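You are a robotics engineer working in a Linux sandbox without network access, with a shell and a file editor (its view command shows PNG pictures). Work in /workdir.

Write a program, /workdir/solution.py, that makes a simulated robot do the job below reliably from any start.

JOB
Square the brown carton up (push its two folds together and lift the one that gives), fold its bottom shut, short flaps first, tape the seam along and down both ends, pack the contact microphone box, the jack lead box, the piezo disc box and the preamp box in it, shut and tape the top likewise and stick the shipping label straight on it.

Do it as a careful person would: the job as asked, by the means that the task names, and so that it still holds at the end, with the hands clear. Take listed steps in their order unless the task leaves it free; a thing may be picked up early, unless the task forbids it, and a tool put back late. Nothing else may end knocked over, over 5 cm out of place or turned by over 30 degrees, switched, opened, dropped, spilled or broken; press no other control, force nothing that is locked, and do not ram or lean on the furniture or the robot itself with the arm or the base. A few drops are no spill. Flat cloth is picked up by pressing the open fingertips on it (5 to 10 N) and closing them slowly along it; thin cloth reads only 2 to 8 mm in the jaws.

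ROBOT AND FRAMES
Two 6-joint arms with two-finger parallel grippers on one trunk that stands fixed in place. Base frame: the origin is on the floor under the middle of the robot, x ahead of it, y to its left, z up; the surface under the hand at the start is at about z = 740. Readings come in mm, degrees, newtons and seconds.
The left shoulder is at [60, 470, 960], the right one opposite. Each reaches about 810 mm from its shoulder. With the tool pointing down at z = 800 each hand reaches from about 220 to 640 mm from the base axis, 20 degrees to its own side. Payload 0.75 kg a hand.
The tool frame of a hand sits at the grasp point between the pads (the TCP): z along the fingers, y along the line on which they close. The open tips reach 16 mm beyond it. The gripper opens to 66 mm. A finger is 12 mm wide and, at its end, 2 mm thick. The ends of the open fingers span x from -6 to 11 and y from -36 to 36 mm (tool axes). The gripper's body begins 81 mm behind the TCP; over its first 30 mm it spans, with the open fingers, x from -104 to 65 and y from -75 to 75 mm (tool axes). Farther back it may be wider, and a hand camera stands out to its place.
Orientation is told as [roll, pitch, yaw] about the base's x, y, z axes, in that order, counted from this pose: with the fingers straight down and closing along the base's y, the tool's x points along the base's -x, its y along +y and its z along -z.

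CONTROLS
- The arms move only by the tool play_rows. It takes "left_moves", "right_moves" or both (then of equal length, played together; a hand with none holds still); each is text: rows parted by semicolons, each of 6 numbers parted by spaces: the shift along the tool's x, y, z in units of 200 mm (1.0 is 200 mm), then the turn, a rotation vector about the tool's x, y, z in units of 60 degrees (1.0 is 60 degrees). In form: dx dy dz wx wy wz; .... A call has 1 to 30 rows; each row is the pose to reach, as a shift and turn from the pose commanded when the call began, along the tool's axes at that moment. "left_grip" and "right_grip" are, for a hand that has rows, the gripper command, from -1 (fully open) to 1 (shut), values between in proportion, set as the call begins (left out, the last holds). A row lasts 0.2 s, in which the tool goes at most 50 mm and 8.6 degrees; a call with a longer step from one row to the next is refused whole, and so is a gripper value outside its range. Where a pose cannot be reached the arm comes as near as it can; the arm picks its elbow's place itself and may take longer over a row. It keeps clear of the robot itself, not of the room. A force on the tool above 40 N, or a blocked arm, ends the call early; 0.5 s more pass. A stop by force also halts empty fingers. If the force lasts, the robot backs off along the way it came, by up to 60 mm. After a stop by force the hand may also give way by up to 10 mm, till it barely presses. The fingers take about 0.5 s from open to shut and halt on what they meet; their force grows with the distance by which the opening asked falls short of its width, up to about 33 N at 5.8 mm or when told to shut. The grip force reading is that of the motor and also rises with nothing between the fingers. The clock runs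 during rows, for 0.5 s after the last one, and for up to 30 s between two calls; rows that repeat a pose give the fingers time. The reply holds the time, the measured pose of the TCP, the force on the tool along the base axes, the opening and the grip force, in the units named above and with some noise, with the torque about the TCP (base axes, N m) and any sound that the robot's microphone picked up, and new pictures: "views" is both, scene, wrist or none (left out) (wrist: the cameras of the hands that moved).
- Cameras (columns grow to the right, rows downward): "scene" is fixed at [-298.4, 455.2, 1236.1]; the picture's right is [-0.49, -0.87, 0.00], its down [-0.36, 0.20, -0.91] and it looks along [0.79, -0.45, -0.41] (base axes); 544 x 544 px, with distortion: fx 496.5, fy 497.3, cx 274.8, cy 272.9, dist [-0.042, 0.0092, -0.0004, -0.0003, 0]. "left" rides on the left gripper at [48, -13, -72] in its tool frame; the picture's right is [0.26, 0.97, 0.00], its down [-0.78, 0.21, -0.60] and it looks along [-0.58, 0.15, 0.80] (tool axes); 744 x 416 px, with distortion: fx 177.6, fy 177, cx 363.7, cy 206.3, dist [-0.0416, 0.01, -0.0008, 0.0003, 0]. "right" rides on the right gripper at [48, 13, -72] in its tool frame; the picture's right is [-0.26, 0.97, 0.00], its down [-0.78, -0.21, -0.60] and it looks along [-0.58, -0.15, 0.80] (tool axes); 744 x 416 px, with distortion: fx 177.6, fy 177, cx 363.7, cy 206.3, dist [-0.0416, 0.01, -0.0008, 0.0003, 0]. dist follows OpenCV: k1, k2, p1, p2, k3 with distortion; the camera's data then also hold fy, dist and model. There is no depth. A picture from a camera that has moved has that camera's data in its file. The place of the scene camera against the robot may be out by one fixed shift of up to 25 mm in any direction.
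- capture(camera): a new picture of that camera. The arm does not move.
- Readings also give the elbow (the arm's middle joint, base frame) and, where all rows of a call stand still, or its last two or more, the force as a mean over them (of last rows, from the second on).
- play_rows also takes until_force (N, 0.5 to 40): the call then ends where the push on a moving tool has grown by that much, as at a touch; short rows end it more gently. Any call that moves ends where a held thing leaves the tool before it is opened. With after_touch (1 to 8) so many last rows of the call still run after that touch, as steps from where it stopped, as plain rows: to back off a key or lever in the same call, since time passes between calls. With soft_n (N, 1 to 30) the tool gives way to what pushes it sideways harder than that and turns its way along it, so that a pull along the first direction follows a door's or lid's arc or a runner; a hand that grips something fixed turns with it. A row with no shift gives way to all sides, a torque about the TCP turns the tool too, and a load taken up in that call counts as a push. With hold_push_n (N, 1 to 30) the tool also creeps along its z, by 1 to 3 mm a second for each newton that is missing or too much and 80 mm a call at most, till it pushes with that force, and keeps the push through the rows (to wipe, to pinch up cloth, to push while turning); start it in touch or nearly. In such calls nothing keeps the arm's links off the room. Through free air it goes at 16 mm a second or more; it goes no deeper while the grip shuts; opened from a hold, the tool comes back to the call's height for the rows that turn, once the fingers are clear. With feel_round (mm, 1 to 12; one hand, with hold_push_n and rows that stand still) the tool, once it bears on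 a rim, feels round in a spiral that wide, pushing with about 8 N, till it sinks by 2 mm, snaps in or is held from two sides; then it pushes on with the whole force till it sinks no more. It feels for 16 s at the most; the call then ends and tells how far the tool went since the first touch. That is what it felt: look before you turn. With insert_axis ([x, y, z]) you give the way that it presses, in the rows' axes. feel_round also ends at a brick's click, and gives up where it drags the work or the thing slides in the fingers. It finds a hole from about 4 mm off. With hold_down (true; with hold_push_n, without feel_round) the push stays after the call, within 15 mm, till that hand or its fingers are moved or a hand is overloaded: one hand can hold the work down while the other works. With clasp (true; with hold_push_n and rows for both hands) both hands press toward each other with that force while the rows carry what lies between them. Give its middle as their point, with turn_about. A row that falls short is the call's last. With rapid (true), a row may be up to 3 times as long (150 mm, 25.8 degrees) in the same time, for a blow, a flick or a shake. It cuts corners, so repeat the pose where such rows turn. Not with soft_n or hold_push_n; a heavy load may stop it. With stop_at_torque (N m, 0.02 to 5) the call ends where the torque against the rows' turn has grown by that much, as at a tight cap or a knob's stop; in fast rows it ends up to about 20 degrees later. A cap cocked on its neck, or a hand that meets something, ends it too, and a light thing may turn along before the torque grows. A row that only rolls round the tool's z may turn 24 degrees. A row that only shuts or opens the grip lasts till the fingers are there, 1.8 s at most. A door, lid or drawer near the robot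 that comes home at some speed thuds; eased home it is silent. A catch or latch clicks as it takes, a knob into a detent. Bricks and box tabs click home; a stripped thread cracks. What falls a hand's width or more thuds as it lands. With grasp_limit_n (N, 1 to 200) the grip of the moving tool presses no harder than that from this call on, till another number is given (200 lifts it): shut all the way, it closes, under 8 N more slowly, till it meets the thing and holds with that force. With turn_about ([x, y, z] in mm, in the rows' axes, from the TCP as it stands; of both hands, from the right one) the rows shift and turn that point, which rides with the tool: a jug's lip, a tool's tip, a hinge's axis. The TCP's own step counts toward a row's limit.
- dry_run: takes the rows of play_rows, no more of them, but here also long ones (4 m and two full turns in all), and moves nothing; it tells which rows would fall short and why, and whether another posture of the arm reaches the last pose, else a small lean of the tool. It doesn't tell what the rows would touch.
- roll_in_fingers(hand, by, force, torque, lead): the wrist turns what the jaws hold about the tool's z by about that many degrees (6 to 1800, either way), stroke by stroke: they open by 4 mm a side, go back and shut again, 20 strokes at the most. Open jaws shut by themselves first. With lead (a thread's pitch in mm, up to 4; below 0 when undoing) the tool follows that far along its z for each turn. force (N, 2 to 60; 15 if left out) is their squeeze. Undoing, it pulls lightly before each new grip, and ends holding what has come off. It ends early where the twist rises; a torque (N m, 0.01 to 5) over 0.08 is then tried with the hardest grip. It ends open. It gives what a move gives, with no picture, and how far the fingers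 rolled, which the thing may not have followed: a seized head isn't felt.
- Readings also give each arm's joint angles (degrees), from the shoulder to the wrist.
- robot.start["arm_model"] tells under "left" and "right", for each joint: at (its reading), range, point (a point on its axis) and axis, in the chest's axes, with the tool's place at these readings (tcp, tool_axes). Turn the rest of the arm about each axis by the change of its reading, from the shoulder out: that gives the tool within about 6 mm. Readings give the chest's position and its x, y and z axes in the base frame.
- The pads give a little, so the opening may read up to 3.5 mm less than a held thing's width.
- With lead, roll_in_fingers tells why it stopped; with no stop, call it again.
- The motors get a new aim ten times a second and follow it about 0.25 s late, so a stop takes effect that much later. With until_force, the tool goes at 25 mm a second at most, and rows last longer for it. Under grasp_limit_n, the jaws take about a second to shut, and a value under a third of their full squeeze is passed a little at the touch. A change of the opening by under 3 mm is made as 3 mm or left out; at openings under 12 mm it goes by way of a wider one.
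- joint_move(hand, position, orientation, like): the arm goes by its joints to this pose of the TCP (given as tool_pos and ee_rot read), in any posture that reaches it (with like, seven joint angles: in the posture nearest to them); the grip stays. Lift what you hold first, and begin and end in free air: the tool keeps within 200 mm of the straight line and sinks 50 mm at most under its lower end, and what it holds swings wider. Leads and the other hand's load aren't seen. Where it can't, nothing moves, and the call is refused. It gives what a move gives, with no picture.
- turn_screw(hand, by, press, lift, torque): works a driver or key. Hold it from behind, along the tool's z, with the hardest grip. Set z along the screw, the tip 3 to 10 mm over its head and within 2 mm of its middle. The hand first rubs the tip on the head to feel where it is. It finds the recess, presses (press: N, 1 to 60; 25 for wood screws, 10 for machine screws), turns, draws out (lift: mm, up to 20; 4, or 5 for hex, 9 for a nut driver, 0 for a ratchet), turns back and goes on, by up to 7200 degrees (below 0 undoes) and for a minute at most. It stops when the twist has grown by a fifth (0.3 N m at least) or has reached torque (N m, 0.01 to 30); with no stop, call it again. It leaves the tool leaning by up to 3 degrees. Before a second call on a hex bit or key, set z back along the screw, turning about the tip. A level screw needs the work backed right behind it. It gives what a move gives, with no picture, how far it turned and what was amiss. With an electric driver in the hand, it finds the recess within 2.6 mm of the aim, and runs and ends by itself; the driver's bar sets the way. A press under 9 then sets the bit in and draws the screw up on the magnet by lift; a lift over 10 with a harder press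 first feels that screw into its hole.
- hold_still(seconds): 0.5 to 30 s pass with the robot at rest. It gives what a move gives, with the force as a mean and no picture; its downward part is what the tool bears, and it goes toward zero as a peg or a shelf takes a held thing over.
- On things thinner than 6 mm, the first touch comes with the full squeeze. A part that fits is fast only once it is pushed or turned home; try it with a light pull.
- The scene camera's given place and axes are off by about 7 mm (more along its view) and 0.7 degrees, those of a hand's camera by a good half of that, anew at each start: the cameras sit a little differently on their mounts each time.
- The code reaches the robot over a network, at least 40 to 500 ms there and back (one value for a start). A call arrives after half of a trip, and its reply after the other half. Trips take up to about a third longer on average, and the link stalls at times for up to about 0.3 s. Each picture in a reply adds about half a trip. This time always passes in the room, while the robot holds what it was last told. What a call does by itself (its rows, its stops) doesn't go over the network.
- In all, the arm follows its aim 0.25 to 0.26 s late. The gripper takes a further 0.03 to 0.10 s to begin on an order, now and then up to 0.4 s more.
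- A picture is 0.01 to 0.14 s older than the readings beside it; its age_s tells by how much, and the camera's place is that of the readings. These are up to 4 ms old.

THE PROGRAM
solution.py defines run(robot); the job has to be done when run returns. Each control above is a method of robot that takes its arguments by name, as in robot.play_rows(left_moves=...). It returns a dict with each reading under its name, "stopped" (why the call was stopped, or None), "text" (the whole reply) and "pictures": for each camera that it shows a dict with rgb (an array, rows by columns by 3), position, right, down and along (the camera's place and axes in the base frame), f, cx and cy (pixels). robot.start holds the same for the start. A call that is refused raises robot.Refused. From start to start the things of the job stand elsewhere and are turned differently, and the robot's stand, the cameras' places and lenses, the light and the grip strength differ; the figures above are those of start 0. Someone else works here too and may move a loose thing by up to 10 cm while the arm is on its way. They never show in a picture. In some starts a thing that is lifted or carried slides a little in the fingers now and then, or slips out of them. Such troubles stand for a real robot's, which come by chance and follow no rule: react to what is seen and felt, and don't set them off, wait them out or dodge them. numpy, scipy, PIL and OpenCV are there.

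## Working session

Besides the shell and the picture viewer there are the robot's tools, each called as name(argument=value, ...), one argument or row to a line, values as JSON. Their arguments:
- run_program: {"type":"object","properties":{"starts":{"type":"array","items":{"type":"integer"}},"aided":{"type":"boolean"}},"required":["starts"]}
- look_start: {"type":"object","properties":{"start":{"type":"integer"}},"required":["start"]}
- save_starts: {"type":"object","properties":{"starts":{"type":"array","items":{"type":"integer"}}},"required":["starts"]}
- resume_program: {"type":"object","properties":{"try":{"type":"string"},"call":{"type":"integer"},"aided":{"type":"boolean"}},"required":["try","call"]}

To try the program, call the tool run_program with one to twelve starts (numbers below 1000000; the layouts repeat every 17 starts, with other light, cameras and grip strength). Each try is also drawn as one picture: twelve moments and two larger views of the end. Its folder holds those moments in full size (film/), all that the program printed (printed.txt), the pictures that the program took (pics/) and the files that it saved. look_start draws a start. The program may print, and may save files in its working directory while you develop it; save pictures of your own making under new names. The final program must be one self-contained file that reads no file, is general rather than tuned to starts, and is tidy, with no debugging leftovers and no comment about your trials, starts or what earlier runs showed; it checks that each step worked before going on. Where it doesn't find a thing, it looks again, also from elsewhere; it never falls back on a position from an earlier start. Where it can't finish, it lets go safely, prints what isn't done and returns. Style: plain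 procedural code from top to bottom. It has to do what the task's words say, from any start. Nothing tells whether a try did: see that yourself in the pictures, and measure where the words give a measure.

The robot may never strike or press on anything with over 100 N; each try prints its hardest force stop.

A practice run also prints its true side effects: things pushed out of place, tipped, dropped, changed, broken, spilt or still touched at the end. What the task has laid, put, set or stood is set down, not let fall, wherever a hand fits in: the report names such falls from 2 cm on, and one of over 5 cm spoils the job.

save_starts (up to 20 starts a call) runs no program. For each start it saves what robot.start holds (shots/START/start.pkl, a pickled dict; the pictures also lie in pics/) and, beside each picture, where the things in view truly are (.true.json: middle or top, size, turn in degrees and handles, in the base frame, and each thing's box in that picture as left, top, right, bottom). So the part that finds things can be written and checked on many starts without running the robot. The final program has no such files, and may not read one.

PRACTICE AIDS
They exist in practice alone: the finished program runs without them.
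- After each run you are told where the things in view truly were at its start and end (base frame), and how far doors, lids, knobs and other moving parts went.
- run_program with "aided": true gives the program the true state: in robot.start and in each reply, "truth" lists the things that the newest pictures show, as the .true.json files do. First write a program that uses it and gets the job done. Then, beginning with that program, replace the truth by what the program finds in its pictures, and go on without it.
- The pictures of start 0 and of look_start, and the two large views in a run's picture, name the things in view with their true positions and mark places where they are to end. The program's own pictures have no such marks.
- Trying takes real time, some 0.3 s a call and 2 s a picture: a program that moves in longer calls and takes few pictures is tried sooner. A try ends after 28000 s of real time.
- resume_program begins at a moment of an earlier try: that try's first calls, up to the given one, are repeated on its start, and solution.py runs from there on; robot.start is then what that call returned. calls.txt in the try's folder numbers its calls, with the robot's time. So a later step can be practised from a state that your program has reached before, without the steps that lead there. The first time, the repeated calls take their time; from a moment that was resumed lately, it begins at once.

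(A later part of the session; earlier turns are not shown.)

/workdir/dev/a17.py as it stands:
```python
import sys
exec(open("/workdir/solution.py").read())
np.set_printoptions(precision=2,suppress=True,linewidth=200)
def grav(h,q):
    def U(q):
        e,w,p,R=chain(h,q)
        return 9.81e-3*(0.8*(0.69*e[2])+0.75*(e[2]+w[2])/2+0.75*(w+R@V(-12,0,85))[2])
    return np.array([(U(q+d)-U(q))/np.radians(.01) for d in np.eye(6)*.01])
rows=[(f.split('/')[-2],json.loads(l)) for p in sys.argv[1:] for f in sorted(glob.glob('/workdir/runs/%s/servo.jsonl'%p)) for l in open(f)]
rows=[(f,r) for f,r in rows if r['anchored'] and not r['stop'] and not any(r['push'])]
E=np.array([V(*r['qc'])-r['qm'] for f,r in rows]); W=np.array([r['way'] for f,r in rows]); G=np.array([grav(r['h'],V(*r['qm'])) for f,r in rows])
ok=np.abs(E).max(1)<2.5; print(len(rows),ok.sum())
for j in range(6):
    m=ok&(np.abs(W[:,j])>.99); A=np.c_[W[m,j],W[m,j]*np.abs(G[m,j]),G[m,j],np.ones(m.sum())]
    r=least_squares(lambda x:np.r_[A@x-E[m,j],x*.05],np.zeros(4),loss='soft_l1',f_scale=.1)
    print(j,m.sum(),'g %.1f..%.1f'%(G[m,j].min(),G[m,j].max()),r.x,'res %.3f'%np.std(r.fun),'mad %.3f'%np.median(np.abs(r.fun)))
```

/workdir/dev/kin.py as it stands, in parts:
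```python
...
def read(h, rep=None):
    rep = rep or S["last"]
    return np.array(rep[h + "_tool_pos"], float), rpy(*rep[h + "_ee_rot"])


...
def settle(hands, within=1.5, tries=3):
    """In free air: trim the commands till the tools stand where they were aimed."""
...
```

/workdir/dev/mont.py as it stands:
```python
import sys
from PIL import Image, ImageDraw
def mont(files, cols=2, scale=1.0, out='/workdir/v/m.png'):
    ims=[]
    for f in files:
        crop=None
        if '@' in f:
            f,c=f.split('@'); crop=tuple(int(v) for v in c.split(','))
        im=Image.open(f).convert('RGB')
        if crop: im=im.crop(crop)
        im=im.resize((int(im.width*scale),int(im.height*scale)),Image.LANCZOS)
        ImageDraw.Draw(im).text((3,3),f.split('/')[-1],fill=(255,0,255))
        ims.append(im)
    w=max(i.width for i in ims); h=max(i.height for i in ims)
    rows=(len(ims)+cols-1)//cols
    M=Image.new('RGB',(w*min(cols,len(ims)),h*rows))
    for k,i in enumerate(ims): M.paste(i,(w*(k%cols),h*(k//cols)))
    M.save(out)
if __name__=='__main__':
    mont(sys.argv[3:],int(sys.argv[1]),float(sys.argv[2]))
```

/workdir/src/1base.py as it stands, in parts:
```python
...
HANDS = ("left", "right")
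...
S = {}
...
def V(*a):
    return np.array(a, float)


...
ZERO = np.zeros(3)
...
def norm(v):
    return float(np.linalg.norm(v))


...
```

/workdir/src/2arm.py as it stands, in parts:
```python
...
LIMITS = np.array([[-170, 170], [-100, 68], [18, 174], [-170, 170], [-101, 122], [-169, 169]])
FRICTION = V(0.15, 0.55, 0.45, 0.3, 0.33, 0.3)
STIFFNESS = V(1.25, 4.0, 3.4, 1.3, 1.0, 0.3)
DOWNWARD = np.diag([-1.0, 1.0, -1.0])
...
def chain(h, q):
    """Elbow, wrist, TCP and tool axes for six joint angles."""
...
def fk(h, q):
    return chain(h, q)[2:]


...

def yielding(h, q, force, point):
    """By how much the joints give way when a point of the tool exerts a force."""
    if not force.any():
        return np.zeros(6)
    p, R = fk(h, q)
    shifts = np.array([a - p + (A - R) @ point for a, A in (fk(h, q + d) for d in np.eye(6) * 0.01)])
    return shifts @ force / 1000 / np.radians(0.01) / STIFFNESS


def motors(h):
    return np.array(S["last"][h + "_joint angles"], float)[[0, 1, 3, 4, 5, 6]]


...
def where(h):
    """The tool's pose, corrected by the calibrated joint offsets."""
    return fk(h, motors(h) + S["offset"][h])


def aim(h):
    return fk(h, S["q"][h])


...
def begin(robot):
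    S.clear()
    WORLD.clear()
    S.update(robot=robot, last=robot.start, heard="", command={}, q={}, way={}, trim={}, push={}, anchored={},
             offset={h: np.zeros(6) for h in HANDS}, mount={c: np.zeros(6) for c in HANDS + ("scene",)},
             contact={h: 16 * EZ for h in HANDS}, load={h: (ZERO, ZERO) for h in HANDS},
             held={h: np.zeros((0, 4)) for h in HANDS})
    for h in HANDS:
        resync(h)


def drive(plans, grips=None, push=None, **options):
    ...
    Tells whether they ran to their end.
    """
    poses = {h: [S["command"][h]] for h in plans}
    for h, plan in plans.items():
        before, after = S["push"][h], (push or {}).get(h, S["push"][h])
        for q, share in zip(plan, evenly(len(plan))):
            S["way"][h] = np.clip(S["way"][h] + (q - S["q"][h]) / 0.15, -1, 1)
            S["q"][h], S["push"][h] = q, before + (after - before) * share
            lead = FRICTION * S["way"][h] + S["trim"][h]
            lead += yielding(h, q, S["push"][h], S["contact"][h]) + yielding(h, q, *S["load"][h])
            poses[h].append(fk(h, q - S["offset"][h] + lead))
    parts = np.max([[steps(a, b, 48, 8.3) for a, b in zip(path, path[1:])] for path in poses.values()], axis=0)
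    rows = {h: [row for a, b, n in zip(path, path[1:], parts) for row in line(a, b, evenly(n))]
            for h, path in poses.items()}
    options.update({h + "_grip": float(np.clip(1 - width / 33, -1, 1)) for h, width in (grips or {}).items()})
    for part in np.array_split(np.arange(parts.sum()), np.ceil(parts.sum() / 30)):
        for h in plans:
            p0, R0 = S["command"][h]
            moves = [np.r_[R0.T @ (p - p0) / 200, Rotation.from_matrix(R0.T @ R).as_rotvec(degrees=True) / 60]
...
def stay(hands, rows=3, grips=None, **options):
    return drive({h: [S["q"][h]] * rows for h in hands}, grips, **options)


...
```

run_program(
  starts=[2,0,10,12,16],
  aided=true,
)

```text
start 2: the program ran to its end; ended at 82 s after 46 calls; force stops 0; side effects: none; picture: runs/054_start2/film.png
truly, at the start (base frame, mm): contact microphone box middle [626.0, 345.0, 767.0], turned 122.0 degrees; brown carton inside top [432.0, 85.0, 818.0], turned -90.0 degrees; jack lead box middle [378.0, 418.0, 765.0], turned 158.0 degrees; piezo disc box middle [503.0, 290.0, 763.0], turned -22.0 degrees; preamp box middle [370.0, 242.0, 762.0], turned 78.0 degrees; shipping label middle [504.0, -426.0, 815.0], turned -98.0 degrees; brown carton back bottom flap middle [388.0, -65.0, 751.0], turned to 0.0 degrees (shut 90.0, open 0.0); brown carton front bottom flap middle [388.0, 85.0, 742.0], turned to 0.0 degrees (shut 90.0, open 0.0); brown carton left bottom flap middle [392.0, 115.0, 748.0], turned to 0.0 degrees (shut 90.0, open 0.0); order board middle [503.0, 354.0, 744.0], turned -93.0 degrees; brown carton back wall middle [475.0, -65.0, 751.0], turned to 178.0 degrees (shut 90.0, open 0.0); brown carton left wall middle [475.0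, 115.0, 748.0], turned to 2.0 degrees (shut 90.0, open 0.0); brown carton left top flap middle [557.0, 115.0, 748.0], turned to 0.0 degrees (shut 90.0, open 0.0); brown carton back top flap middle [561.0, -65.0, 751.0], turned to 0.0 degrees (shut 90.0, open 0.0); brown carton front top flap middle [561.0, 85.0, 742.0], turned to 0.0 degrees (shut 90.0, open 0.0); red tape gun middle [498.0, -258.0, 769.0], turned 6.0 degrees
truly, at the end (base frame, mm): brown carton middle [475.0, 85.0, 742.0], turned -90.0 degrees; contact microphone box middle [626.0, 345.0, 767.0], turned 122.0 degrees; brown carton inside top [432.0, 85.0, 818.0], turned -90.0 degrees; jack lead box middle [378.0, 418.0, 765.0], turned 158.0 degrees; piezo disc box middle [503.0, 290.0, 763.0], turned -22.0 degrees; preamp box middle [370.0, 242.0, 762.0], turned 78.0 degrees; shipping label middle [504.0, -426.0, 815.0], turned -98.0 degrees; label feeder middle [530.0, -430.0, 777.0], turned -98.0 degrees; order board middle [503.0, 354.0, 744.0], turned -93.0 degrees; red tape gun middle [498.0, -258.0, 769.0], turned 6.0 degrees; brown carton right wall middle [475.0, -95.0, 744.0], turned to 2.0 degrees (shut 90.0, open 0.0); brown carton right bottom flap middle [392.0, -95.0, 744.0], turned to -0.0 degrees (shut 90.0, open 0.0); brown carton back wall middle [475.0, -65.0, 751.0], turned to 178.0 degrees (shut 90.0, open 0.0); brown carton back top flap middle [561.0, -65.0, 751.0], turned to 0.0 degrees (shut 90.0, open 0.0); brown carton back bottom flap middle [388.0, -65.0, 751.0], turned to 0.0 degrees (shut 90.0, open 0.0); brown carton left wall middle [475.0, 115.0, 748.0], turned to 2.0 degrees (shut 90.0, open 0.0)
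truly, parts that move: brown carton back bottom flap turns from 90 (shut) to 0 (open) degrees: 0 at the start, 0 to 0 on the way, 0 at the end; brown carton front bottom flap turns from 90 (shut) to 0 (open) degrees: 0 at the start, 0 to 0 on the way, 0 at the end; brown carton left bottom flap turns from 90 (shut) to 0 (open) degrees: 0 at the start, 0 to 0 on the way, 0 at the end; brown carton back wall turns from 90 (shut) to 0 (open) degrees: 178 at the start, 178 to 178 on the way, 178 at the end; brown carton left wall turns from 90 (shut) to 0 (open) degrees: 2 at the start, 2 to 2 on the way, 2 at the end; brown carton left top flap turns from 90 (shut) to 0 (open) degrees: 0 at the start, 0 to 0 on the way, 0 at the end; brown carton back top flap turns from 90 (shut) to 0 (open) degrees: 0 at the start, 0 to 0 on the way, 0 at the end; brown carton front top flap turns from 90 (shut) to 0 (open) degrees: 0 at the start, 0 to 0 on the way, 0 at the end

start 0: the program ran to its end; ended at 85 s after 46 calls; force stops 0; side effects: none; picture: runs/054_start0/film.png
truly, at the start (base frame, mm): brown carton middle [424.0, 85.0, 742.0], turned -90.0 degrees; contact microphone box middle [418.0, 416.0, 767.0], turned 76.0 degrees; brown carton inside top [382.0, 85.0, 818.0], turned -90.0 degrees; jack lead box middle [453.0, 251.0, 764.0], turned -176.0 degrees; piezo disc box middle [603.0, 314.0, 762.0], turned 47.0 degrees; preamp box middle [312.0, 270.0, 766.0], turned 41.0 degrees; shipping label middle [427.0, -441.0, 815.0], turned -84.0 degrees; brown carton back bottom flap middle [338.0, -65.0, 751.0], turned to 0.0 degrees (shut 90.0, open 0.0); brown carton back wall middle [425.0, -65.0, 751.0], turned to 178.0 degrees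 (shut 90.0, open 0.0); brown carton right bottom flap middle [342.0, -95.0, 744.0], turned to -0.0 degrees (shut 90.0, open 0.0); brown carton front bottom flap middle [338.0, 85.0, 742.0], turned to 0.0 degrees (shut 90.0, open 0.0); brown carton left bottom flap middle [342.0, 115.0, 748.0], turned to 0.0 degrees (shut 90.0, open 0.0); brown carton back top flap middle [511.0, -65.0, 751.0], turned to 0.0 degrees (shut 90.0, open 0.0); brown carton left wall middle [424.0, 115.0, 748.0], turned to 2.0 degrees (shut 90.0, open 0.0); brown carton front top flap middle [511.0, 85.0, 742.0], turned to 0.0 degrees (shut 90.0, open 0.0); brown carton left top flap middle [507.0, 115.0, 748.0], turned to 0.0 degrees (shut 90.0, open 0.0)
truly, at the end (base frame, mm): brown carton middle [424.0, 85.0, 742.0], turned -90.0 degrees; contact microphone box middle [418.0, 416.0, 767.0], turned 76.0 degrees; brown carton inside top [382.0, 85.0, 818.0], turned -90.0 degrees; jack lead box middle [453.0, 251.0, 764.0], turned -176.0 degrees; piezo disc box middle [603.0, 314.0, 762.0], turned 47.0 degrees; preamp box middle [312.0, 270.0, 766.0], turned 41.0 degrees; shipping label middle [427.0, -441.0, 815.0], turned -84.0 degrees; label feeder middle [453.0, -438.0, 777.0], turned -84.0 degrees; order board middle [442.0, 357.0, 744.0], turned -83.0 degrees; red tape gun middle [439.0, -264.0, 769.0], turned 8.0 degrees; brown carton right wall middle [425.0, -95.0, 744.0], turned to 2.0 degrees (shut 90.0, open 0.0); brown carton right bottom flap middle [342.0, -95.0, 744.0], turned to -0.0 degrees (shut 90.0, open 0.0); brown carton back wall middle [425.0, -65.0, 751.0], turned to 178.0 degrees (shut 90.0, open 0.0); brown carton back top flap middle [511.0, -65.0, 751.0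], turned to 0.0 degrees (shut 90.0, open 0.0); brown carton back bottom flap middle [338.0, -65.0, 751.0], turned to 0.0 degrees (shut 90.0, open 0.0); brown carton left wall middle [424.0, 115.0, 748.0], turned to 2.0 degrees (shut 90.0, open 0.0)
truly, parts that move: brown carton back bottom flap turns from 90 (shut) to 0 (open) degrees: 0 at the start, 0 to 0 on the way, 0 at the end; brown carton back wall turns from 90 (shut) to 0 (open) degrees: 178 at the start, 178 to 178 on the way, 178 at the end; brown carton right bottom flap turns from 90 (shut) to 0 (open) degrees: -0 at the start, -0 to -0 on the way, -0 at the end; brown carton front bottom flap turns from 90 (shut) to 0 (open) degrees: 0 at the start, 0 to 0 on the way, 0 at the end; brown carton left bottom flap turns from 90 (shut) to 0 (open) degrees: 0 at the start, 0 to 0 on the way, 0 at the end; brown carton back top flap turns from 90 (shut) to 0 (open) degrees: 0 at the start, 0 to 0 on the way, 0 at the end; brown carton left wall turns from 90 (shut) to 0 (open) degrees: 2 at the start, 2 to 2 on the way, 2 at the end; brown carton front top flap turns from 90 (shut) to 0 (open) degrees: 0 at the start, 0 to 0 on the way, 0 at the end

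start 10: the program ran to its end; ended at 85 s after 47 calls; force stops 0; side effects: none; picture: runs/054_start10/film.png
truly, at the start (base frame, mm): brown carton middle [425.0, -15.0, 742.0], turned -90.0 degrees; contact microphone box middle [393.0, 276.0, 767.0], turned -123.0 degrees; brown carton inside top [382.0, -15.0, 818.0], turned -90.0 degrees; jack lead box middle [429.0, 400.0, 762.0], turned -75.0 degrees; piezo disc box middle [526.0, 189.0, 763.0], turned 155.0 degrees; preamp box middle [357.0, 180.0, 765.0], turned 8.0 degrees; shipping label middle [453.0, -523.0, 815.0], turned -86.0 degrees; brown carton back bottom flap middle [338.0, -165.0, 751.0], turned to 0.0 degrees (shut 90.0, open 0.0); brown carton front bottom flap middle [338.0, -15.0, 742.0], turned to 0.0 degrees (shut 90.0, open 0.0); brown carton left bottom flap middle [342.0, 15.0, 748.0], turned to 0.0 degrees (shut 90.0, open 0.0); brown carton back wall middle [425.0, -165.0, 751.0], turned to 178.0 degrees (shut 90.0, open 0.0); order board middle [432.0, 271.0, 744.0], turned -106.0 degrees; brown carton left wall middle [425.0, 15.0, 748.0], turned to 2.0 degrees (shut 90.0, open 0.0); brown carton back top flap middle [511.0, -165.0, 751.0], turned to 0.0 degrees (shut 90.0, open 0.0); brown carton front top flap middle [511.0, -15.0, 742.0], turned to 0.0 degrees (shut 90.0, open 0.0); brown carton left top flap middle [507.0, 15.0, 748.0], turned to 0.0 degrees (shut 90.0, open 0.0)
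truly, at the end (base frame, mm): brown carton middle [425.0, -15.0, 742.0], turned -90.0 degrees; contact microphone box middle [393.0, 276.0, 767.0], turned -123.0 degrees; brown carton inside top [382.0, -15.0, 818.0], turned -90.0 degrees; jack lead box middle [429.0, 400.0, 762.0], turned -75.0 degrees; piezo disc box middle [526.0, 189.0, 763.0], turned 155.0 degrees; preamp box middle [357.0, 180.0, 765.0], turned 8.0 degrees; shipping label middle [453.0, -523.0, 815.0], turned -86.0 degrees; label feeder middle [479.0, -521.0, 777.0], turned -86.0 degrees; order board middle [432.0, 271.0, 744.0], turned -106.0 degrees; red tape gun middle [445.0, -365.0, 769.0], turned 10.0 degrees; brown carton right wall middle [425.0, -195.0, 744.0], turned to 2.0 degrees (shut 90.0, open 0.0); brown carton right bottom flap middle [342.0, -195.0, 744.0], turned to -0.0 degrees (shut 90.0, open 0.0); brown carton back wall middle [425.0, -165.0, 751.0], turned to 178.0 degrees (shut 90.0, open 0.0); brown carton left top flap middle [507.0, 15.0, 748.0], turned to 0.0 degrees (shut 90.0, open 0.0); brown carton back bottom flap middle [338.0, -165.0, 751.0], turned to 0.0 degrees (shut 90.0, open 0.0); brown carton left wall middle [425.0, 15.0, 748.0], turned to 2.0 degrees (shut 90.0, open 0.0)
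truly, parts that move: brown carton back bottom flap turns from 90 (shut) to 0 (open) degrees: 0 at the start, 0 to 0 on the way, 0 at the end; brown carton front bottom flap turns from 90 (shut) to 0 (open) degrees: 0 at the start, 0 to 0 on the way, 0 at the end; brown carton left bottom flap turns from 90 (shut) to 0 (open) degrees: 0 at the start, 0 to 0 on the way, 0 at the end; brown carton back wall turns from 90 (shut) to 0 (open) degrees: 178 at the start, 178 to 178 on the way, 178 at the end; brown carton left wall turns from 90 (shut) to 0 (open) degrees: 2 at the start, 2 to 2 on the way, 2 at the end; brown carton back top flap turns from 90 (shut) to 0 (open) degrees: 0 at the start, 0 to 0 on the way, 0 at the end; brown carton front top flap turns from 90 (shut) to 0 (open) degrees: 0 at the start, 0 to 0 on the way, 0 at the end; brown carton left top flap turns from 90 (shut) to 0 (open) degrees: 0 at the start, 0 to 0 on the way, 0 at the end

start 12: the program ran to its end; ended at 98 s after 48 calls; force stops 0; side effects: none; picture: runs/054_start12/film.png
truly, at the start (base frame, mm): brown carton middle [424.0, 35.0, 742.0], turned -90.0 degrees; contact microphone box middle [587.0, 382.0, 766.0], turned 121.0 degrees; brown carton inside top [382.0, 35.0, 818.0], turned -90.0 degrees; jack lead box middle [401.0, 325.0, 765.0], turned 145.0 degrees; piezo disc box middle [305.0, 426.0, 761.0], turned -165.0 degrees; preamp box middle [280.0, 212.0, 763.0], turned 18.0 degrees; shipping label middle [451.0, -479.0, 815.0], turned -102.0 degrees; brown carton front bottom flap middle [338.0, 35.0, 742.0], turned to 0.0 degrees (shut 90.0, open 0.0); brown carton left bottom flap middle [342.0, 65.0, 748.0], turned to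 0.0 degrees (shut 90.0, open 0.0); brown carton back bottom flap middle [338.0, -115.0, 751.0], turned to 0.0 degrees (shut 90.0, open 0.0); brown carton left wall middle [424.0, 65.0, 748.0], turned to 2.0 degrees (shut 90.0, open 0.0); brown carton back wall middle [425.0, -115.0, 751.0], turned to 178.0 degrees (shut 90.0, open 0.0); brown carton left top flap middle [507.0, 65.0, 748.0], turned to 0.0 degrees (shut 90.0, open 0.0); brown carton front top flap middle [511.0, 35.0, 742.0], turned to 0.0 degrees (shut 90.0, open 0.0); brown carton back top flap middle [511.0, -115.0, 751.0], turned to 0.0 degrees (shut 90.0, open 0.0); order board middle [433.0, 324.0, 744.0], turned -86.0 degrees
truly, at the end (base frame, mm): brown carton middle [424.0, 35.0, 742.0], turned -90.0 degrees; contact microphone box middle [587.0, 382.0, 766.0], turned 121.0 degrees; brown carton inside top [382.0, 35.0, 818.0], turned -90.0 degrees; jack lead box middle [401.0, 325.0, 765.0], turned 145.0 degrees; piezo disc box middle [305.0, 426.0, 761.0], turned -165.0 degrees; preamp box middle [280.0, 212.0, 763.0], turned 18.0 degrees; shipping label middle [451.0, -479.0, 815.0], turned -102.0 degrees; label feeder middle [477.0, -485.0, 777.0], turned -102.0 degrees; order board middle [433.0, 324.0, 744.0], turned -86.0 degrees; red tape gun middle [437.0, -312.0, 769.0], turned 4.0 degrees; brown carton right wall middle [425.0, -145.0, 744.0], turned to 2.0 degrees (shut 90.0, open 0.0); brown carton right bottom flap middle [342.0, -145.0, 744.0], turned to -0.0 degrees (shut 90.0, open 0.0); brown carton back wall middle [425.0, -115.0, 751.0], turned to 178.0 degrees (shut 90.0, open 0.0); brown carton back bottom flap middle [338.0, -115.0, 751.0], turned to 0.0 degrees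 (shut 90.0, open 0.0); brown carton back top flap middle [511.0, -115.0, 751.0], turned to 0.0 degrees (shut 90.0, open 0.0); brown carton left wall middle [424.0, 65.0, 748.0], turned to 2.0 degrees (shut 90.0, open 0.0)
truly, parts that move: brown carton front bottom flap turns from 90 (shut) to 0 (open) degrees: 0 at the start, 0 to 0 on the way, 0 at the end; brown carton left bottom flap turns from 90 (shut) to 0 (open) degrees: 0 at the start, 0 to 0 on the way, 0 at the end; brown carton back bottom flap turns from 90 (shut) to 0 (open) degrees: 0 at the start, 0 to 0 on the way, 0 at the end; brown carton left wall turns from 90 (shut) to 0 (open) degrees: 2 at the start, 2 to 2 on the way, 2 at the end; brown carton back wall turns from 90 (shut) to 0 (open) degrees: 178 at the start, 178 to 178 on the way, 178 at the end; brown carton left top flap turns from 90 (shut) to 0 (open) degrees: 0 at the start, 0 to 0 on the way, 0 at the end; brown carton front top flap turns from 90 (shut) to 0 (open) degrees: 0 at the start, 0 to 0 on the way, 0 at the end; brown carton back top flap turns from 90 (shut) to 0 (open) degrees: 0 at the start, 0 to 0 on the way, 0 at the end

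start 16: the program ran to its end; ended at 96 s after 45 calls; force stops 0; side effects: none; picture: runs/054_start16/film.png
truly, at the start (base frame, mm): brown carton middle [475.0, 35.0, 742.0], turned -90.0 degrees; contact microphone box middle [512.0, 381.0, 767.0], turned -77.0 degrees; brown carton inside top [432.0, 35.0, 818.0], turned -90.0 degrees; jack lead box middle [381.0, 328.0, 765.0], turned -28.0 degrees; piezo disc box middle [637.0, 232.0, 761.0], turned 45.0 degrees; preamp box middle [499.0, 203.0, 764.0], turned 88.0 degrees; shipping label middle [454.0, -485.0, 815.0], turned -79.0 degrees; brown carton back bottom flap middle [388.0, -115.0, 751.0], turned to 0.0 degrees (shut 90.0, open 0.0); brown carton front bottom flap middle [388.0, 35.0, 742.0], turned to 0.0 degrees (shut 90.0, open 0.0); brown carton left bottom flap middle [392.0, 65.0, 748.0], turned to 0.0 degrees (shut 90.0, open 0.0); brown carton back wall middle [475.0, -115.0, 751.0], turned to 178.0 degrees (shut 90.0, open 0.0); order board middle [502.0, 316.0, 744.0], turned -78.0 degrees; brown carton left wall middle [475.0, 65.0, 748.0], turned to 2.0 degrees (shut 90.0, open 0.0); brown carton back top flap middle [561.0, -115.0, 751.0], turned to 0.0 degrees (shut 90.0, open 0.0); brown carton front top flap middle [561.0, 35.0, 742.0], turned to 0.0 degrees (shut 90.0, open 0.0); brown carton left top flap middle [557.0, 65.0, 748.0], turned to 0.0 degrees (shut 90.0, open 0.0)
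truly, at the end (base frame, mm): brown carton middle [475.0, 35.0, 742.0], turned -90.0 degrees; contact microphone box middle [512.0, 381.0, 767.0], turned -77.0 degrees; brown carton inside top [432.0, 35.0, 818.0], turned -90.0 degrees; jack lead box middle [381.0, 328.0, 765.0], turned -28.0 degrees; piezo disc box middle [637.0, 232.0, 761.0], turned 45.0 degrees; preamp box middle [499.0, 203.0, 764.0], turned 88.0 degrees; shipping label middle [454.0, -485.0, 815.0], turned -79.0 degrees; label feeder middle [480.0, -480.0, 777.0], turned -79.0 degrees; order board middle [502.0, 316.0, 744.0], turned -78.0 degrees; red tape gun middle [477.0, -323.0, 769.0], turned 6.0 degrees; brown carton right wall middle [475.0, -145.0, 744.0], turned to 2.0 degrees (shut 90.0, open 0.0); brown carton right bottom flap middle [392.0, -145.0, 744.0], turned to -0.0 degrees (shut 90.0, open 0.0); brown carton back wall middle [475.0, -115.0, 751.0], turned to 178.0 degrees (shut 90.0, open 0.0); brown carton left wall middle [475.0, 65.0, 748.0], turned to 2.0 degrees (shut 90.0, open 0.0); brown carton back top flap middle [561.0, -115.0, 751.0], turned to 0.0 degrees (shut 90.0, open 0.0); brown carton back bottom flap middle [388.0, -115.0, 751.0], turned to 0.0 degrees (shut 90.0, open 0.0)
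truly, parts that move: brown carton back bottom flap turns from 90 (shut) to 0 (open) degrees: 0 at the start, 0 to 0 on the way, 0 at the end; brown carton front bottom flap turns from 90 (shut) to 0 (open) degrees: 0 at the start, 0 to 0 on the way, 0 at the end; brown carton left bottom flap turns from 90 (shut) to 0 (open) degrees: 0 at the start, 0 to 0 on the way, 0 at the end; brown carton back wall turns from 90 (shut) to 0 (open) degrees: 178 at the start, 178 to 178 on the way, 178 at the end; brown carton left wall turns from 90 (shut) to 0 (open) degrees: 2 at the start, 2 to 2 on the way, 2 at the end; brown carton back top flap turns from 90 (shut) to 0 (open) degrees: 0 at the start, 0 to 0 on the way, 0 at the end; brown carton front top flap turns from 90 (shut) to 0 (open) degrees: 0 at the start, 0 to 0 on the way, 0 at the end; brown carton left top flap turns from 90 (shut) to 0 (open) degrees: 0 at the start, 0 to 0 on the way, 0 at the end
```

```bash
cd /workdir; grep -h '!!' runs/054*/log.txt | head; python3 dev/a17.py '054*'
```

```text
120 120
0 119 g 0.0..0.0 [ 0.15  0.    0.   -0.01] res 0.098 mad 0.057
1 120 g -9.0..-2.1 [ 0.34  0.06  0.15 -0.11] res 0.126 mad 0.077
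2 119 g -3.5..-2.1 [ 0.65 -0.1   0.1  -0.03] res 0.198 mad 0.116
3 119 g -0.4..0.4 [ 0.17 -0.01  0.62  0.07] res 0.246 mad 0.104
4 118 g -0.4..0.3 [0.06 0.71 0.27 0.01] res 0.171 mad 0.104
5 120 g -0.1..0.1 [ 0.2  -1.02  0.86 -0.  ] res 0.288 mad 0.152
```

```bash
cd /workdir && cat >> dev/a17.py <<'E'
def tor(h,q,pt):
    f=lambda q:(lambda p,R:(p+R@pt)[2])(*fk(h,q))
    return np.array([(f(q+d)-f(q))/np.radians(.01)/1000 for d in np.eye(6)*.01])
T=np.array([[tor(r['h'],V(*r['qm']),pt) for pt in (V(0,0,-115),V(100,0,-115),V(0,0,-15))] for f,r in rows])
key=np.array([f+r['h'] for f,r in rows])
for j in range(6):
    m=ok&(np.abs(W[:,j])>.99)
    A=np.c_[W[m,j],W[m,j]*np.abs(G[m,j]),T[m,0,j],T[m,1,j]-T[m,0,j],T[m,2,j]-T[m,0,j],G[m,j]]
    r=least_squares(lambda x:np.r_[A@x-E[m,j],x*.02],np.zeros(6),loss='soft_l1',f_scale=.1); res=-r.fun[:m.sum()]
    print(j,r.x,'res %.3f'%res.std(),'per arm friction',np.array([np.mean((res*W[m,j])[key[m]==k]) for k in sorted(set(key))]))
    L=np.array([np.diff(np.array(r['plan'])[-5:,j]) for f,r in rows])[m]
    sp=np.abs(L[:,0]); print('    by speed',[(round(float(np.mean((res*W[m,j])[(sp>a)&(sp<=b)])),2),round(float(np.std((res*W[m,j])[(sp>a)&(sp<=b)])),2)) for a,b in((-1,.01),(.01,.5),(.5,1.5),(1.5,4),(4,10)) if ((sp>a)&(sp<=b)).sum()>2])
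E
python3 dev/a17.py '054*' | tail -12
```

```text
0 [0.15 0.   0.   0.   0.   0.  ] res 0.099 per arm friction [-0.01  0.    0.02 -0.    0.06 -0.04  0.01 -0.01 -0.03 -0.03]
    by speed [(-0.02, 0.08), (-0.02, 0.1), (0.03, 0.09), (-0.01, 0.1), (0.06, 0.13)]
1 [0.33 0.06 0.87 0.22 0.21 0.11] res 0.128 per arm friction [ 0.04 -0.02 -0.08 -0.02 -0.05  0.02  0.04  0.05  0.03 -0.01]
    by speed [(-0.02, 0.09), (0.0, 0.13), (0.02, 0.14), (0.01, 0.15)]
2 [ 0.61 -0.1  -0.12  0.03 -0.46  0.12] res 0.201 per arm friction [-0.07 -0.   -0.01  0.   -0.03  0.07  0.06  0.09 -0.03 -0.04]
    by speed [(-0.0, 0.16), (0.01, 0.15), (-0.04, 0.24), (0.05, 0.25), (-0.0, 0.11)]
3 [ 0.1   0.23  0.02 -0.58  0.02  0.62] res 0.253 per arm friction [-0.03 -0.   -0.02  0.06 -0.12  0.03 -0.02  0.02  0.05  0.01]
    by speed [(-0.06, 0.26), (-0.03, 0.16), (-0.05, 0.17), (0.11, 0.25), (-0.08, 0.48)]
4 [0.06 0.7  0.06 0.24 0.07 0.25] res 0.174 per arm friction [-0.01  0.04 -0.02  0.02 -0.02  0.03 -0.04  0.   -0.01  0.03]
    by speed [(-0.03, 0.13), (-0.04, 0.16), (0.01, 0.18), (0.09, 0.23), (0.13, 0.03)]
5 [ 0.2  -1.17 -0.   -0.46  0.    0.41] res 0.293 per arm friction [ 0.01  0.04  0.08 -0.03 -0.03 -0.01 -0.06 -0.07  0.01  0.04]
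    by speed [(-0.04, 0.27), (-0.09, 0.13), (-0.04, 0.17), (0.1, 0.37), (0.04, 0.34)]
```

```bash
cd /workdir && python3 - <<'E'
s=open('src/2arm.py').read()
s=s.replace('''FRICTION = V(0.15, 0.55, 0.45, 0.3, 0.33, 0.3)
''','''FRICTION = V(0.15, 0.34, 0.35, 0.17, 0.08, 0.18)
FRICTION_PER_NM = V(0, 0.06, 0, 0, 0.65, 0)
SAG_PER_NM = V(0, 0.168, 0.11, 0.62, 0.3, 0)
''')
i=s.index('def yielding'); j=s.index('def motors')
s=s[:i]+'''def lead(h, q):
    """By how much the command has to run ahead of the soft joints, for friction, weight, load and push."""
    def work(angles):
        elbow, wrist, p, R = chain(h, angles)
        weight = 9.1 * elbow[2] + 11 * wrist[2] + 7.4 * R[2] @ V(-12, 0, 85)
        load, middle = S["load"][h]
        return V(weight, load * (p + R @ middle)[2] + S["push"][h] @ (p + R @ S["contact"][h]))

    own, outer = (np.array([work(q + d) for d in np.eye(6) * 0.01]) - work(q)).T / 1000 / np.radians(0.01)
    friction = FRICTION + FRICTION_PER_NM * np.abs(own)
    return friction * S["way"][h] + SAG_PER_NM * own + outer / STIFFNESS + S["trim"][h]


'''+s[j:]
s=s.replace('''            lead = FRICTION * S["way"][h] + S["trim"][h]
            lead += yielding(h, q, S["push"][h], S["contact"][h]) + yielding(h, q, *S["load"][h])
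            poses[h].append(fk(h, q - S["offset"][h] + lead))''','''            poses[h].append(fk(h, q - S["offset"][h] + lead(h, q)))''')
s=s.replace('load={h: (ZERO, ZERO) for h in HANDS}','load={h: (0.0, ZERO) for h in HANDS}')
s+='''def settle(hands, within=1.5):
    """In free air: trim the commands till the tools stand where they were aimed."""
    for _ in range(3):
        off = [h for h in hands if norm(where(h)[0] - aim(h)[0]) > within]
        if not off:
            break
        for h in off:
            error = np.clip(S["q"][h] - S["offset"][h] - motors(h), -2, 2)
            S["trim"][h] = S["trim"][h] + 0.8 * error
            S["way"][h] = np.where(error * S["way"][h] < -0.15, 0, S["way"][h])
        stay(off, 2)


'''
open('src/2arm.py','w').write(s)
E
d=runs/054_start10/pics; python3 dev/mont.py 4 0.55 $(ls $d/*_left.png | sed -n '3,14p') $(ls $d/*_right.png | sed -n '3,14p')
```

```text
(no output)
```

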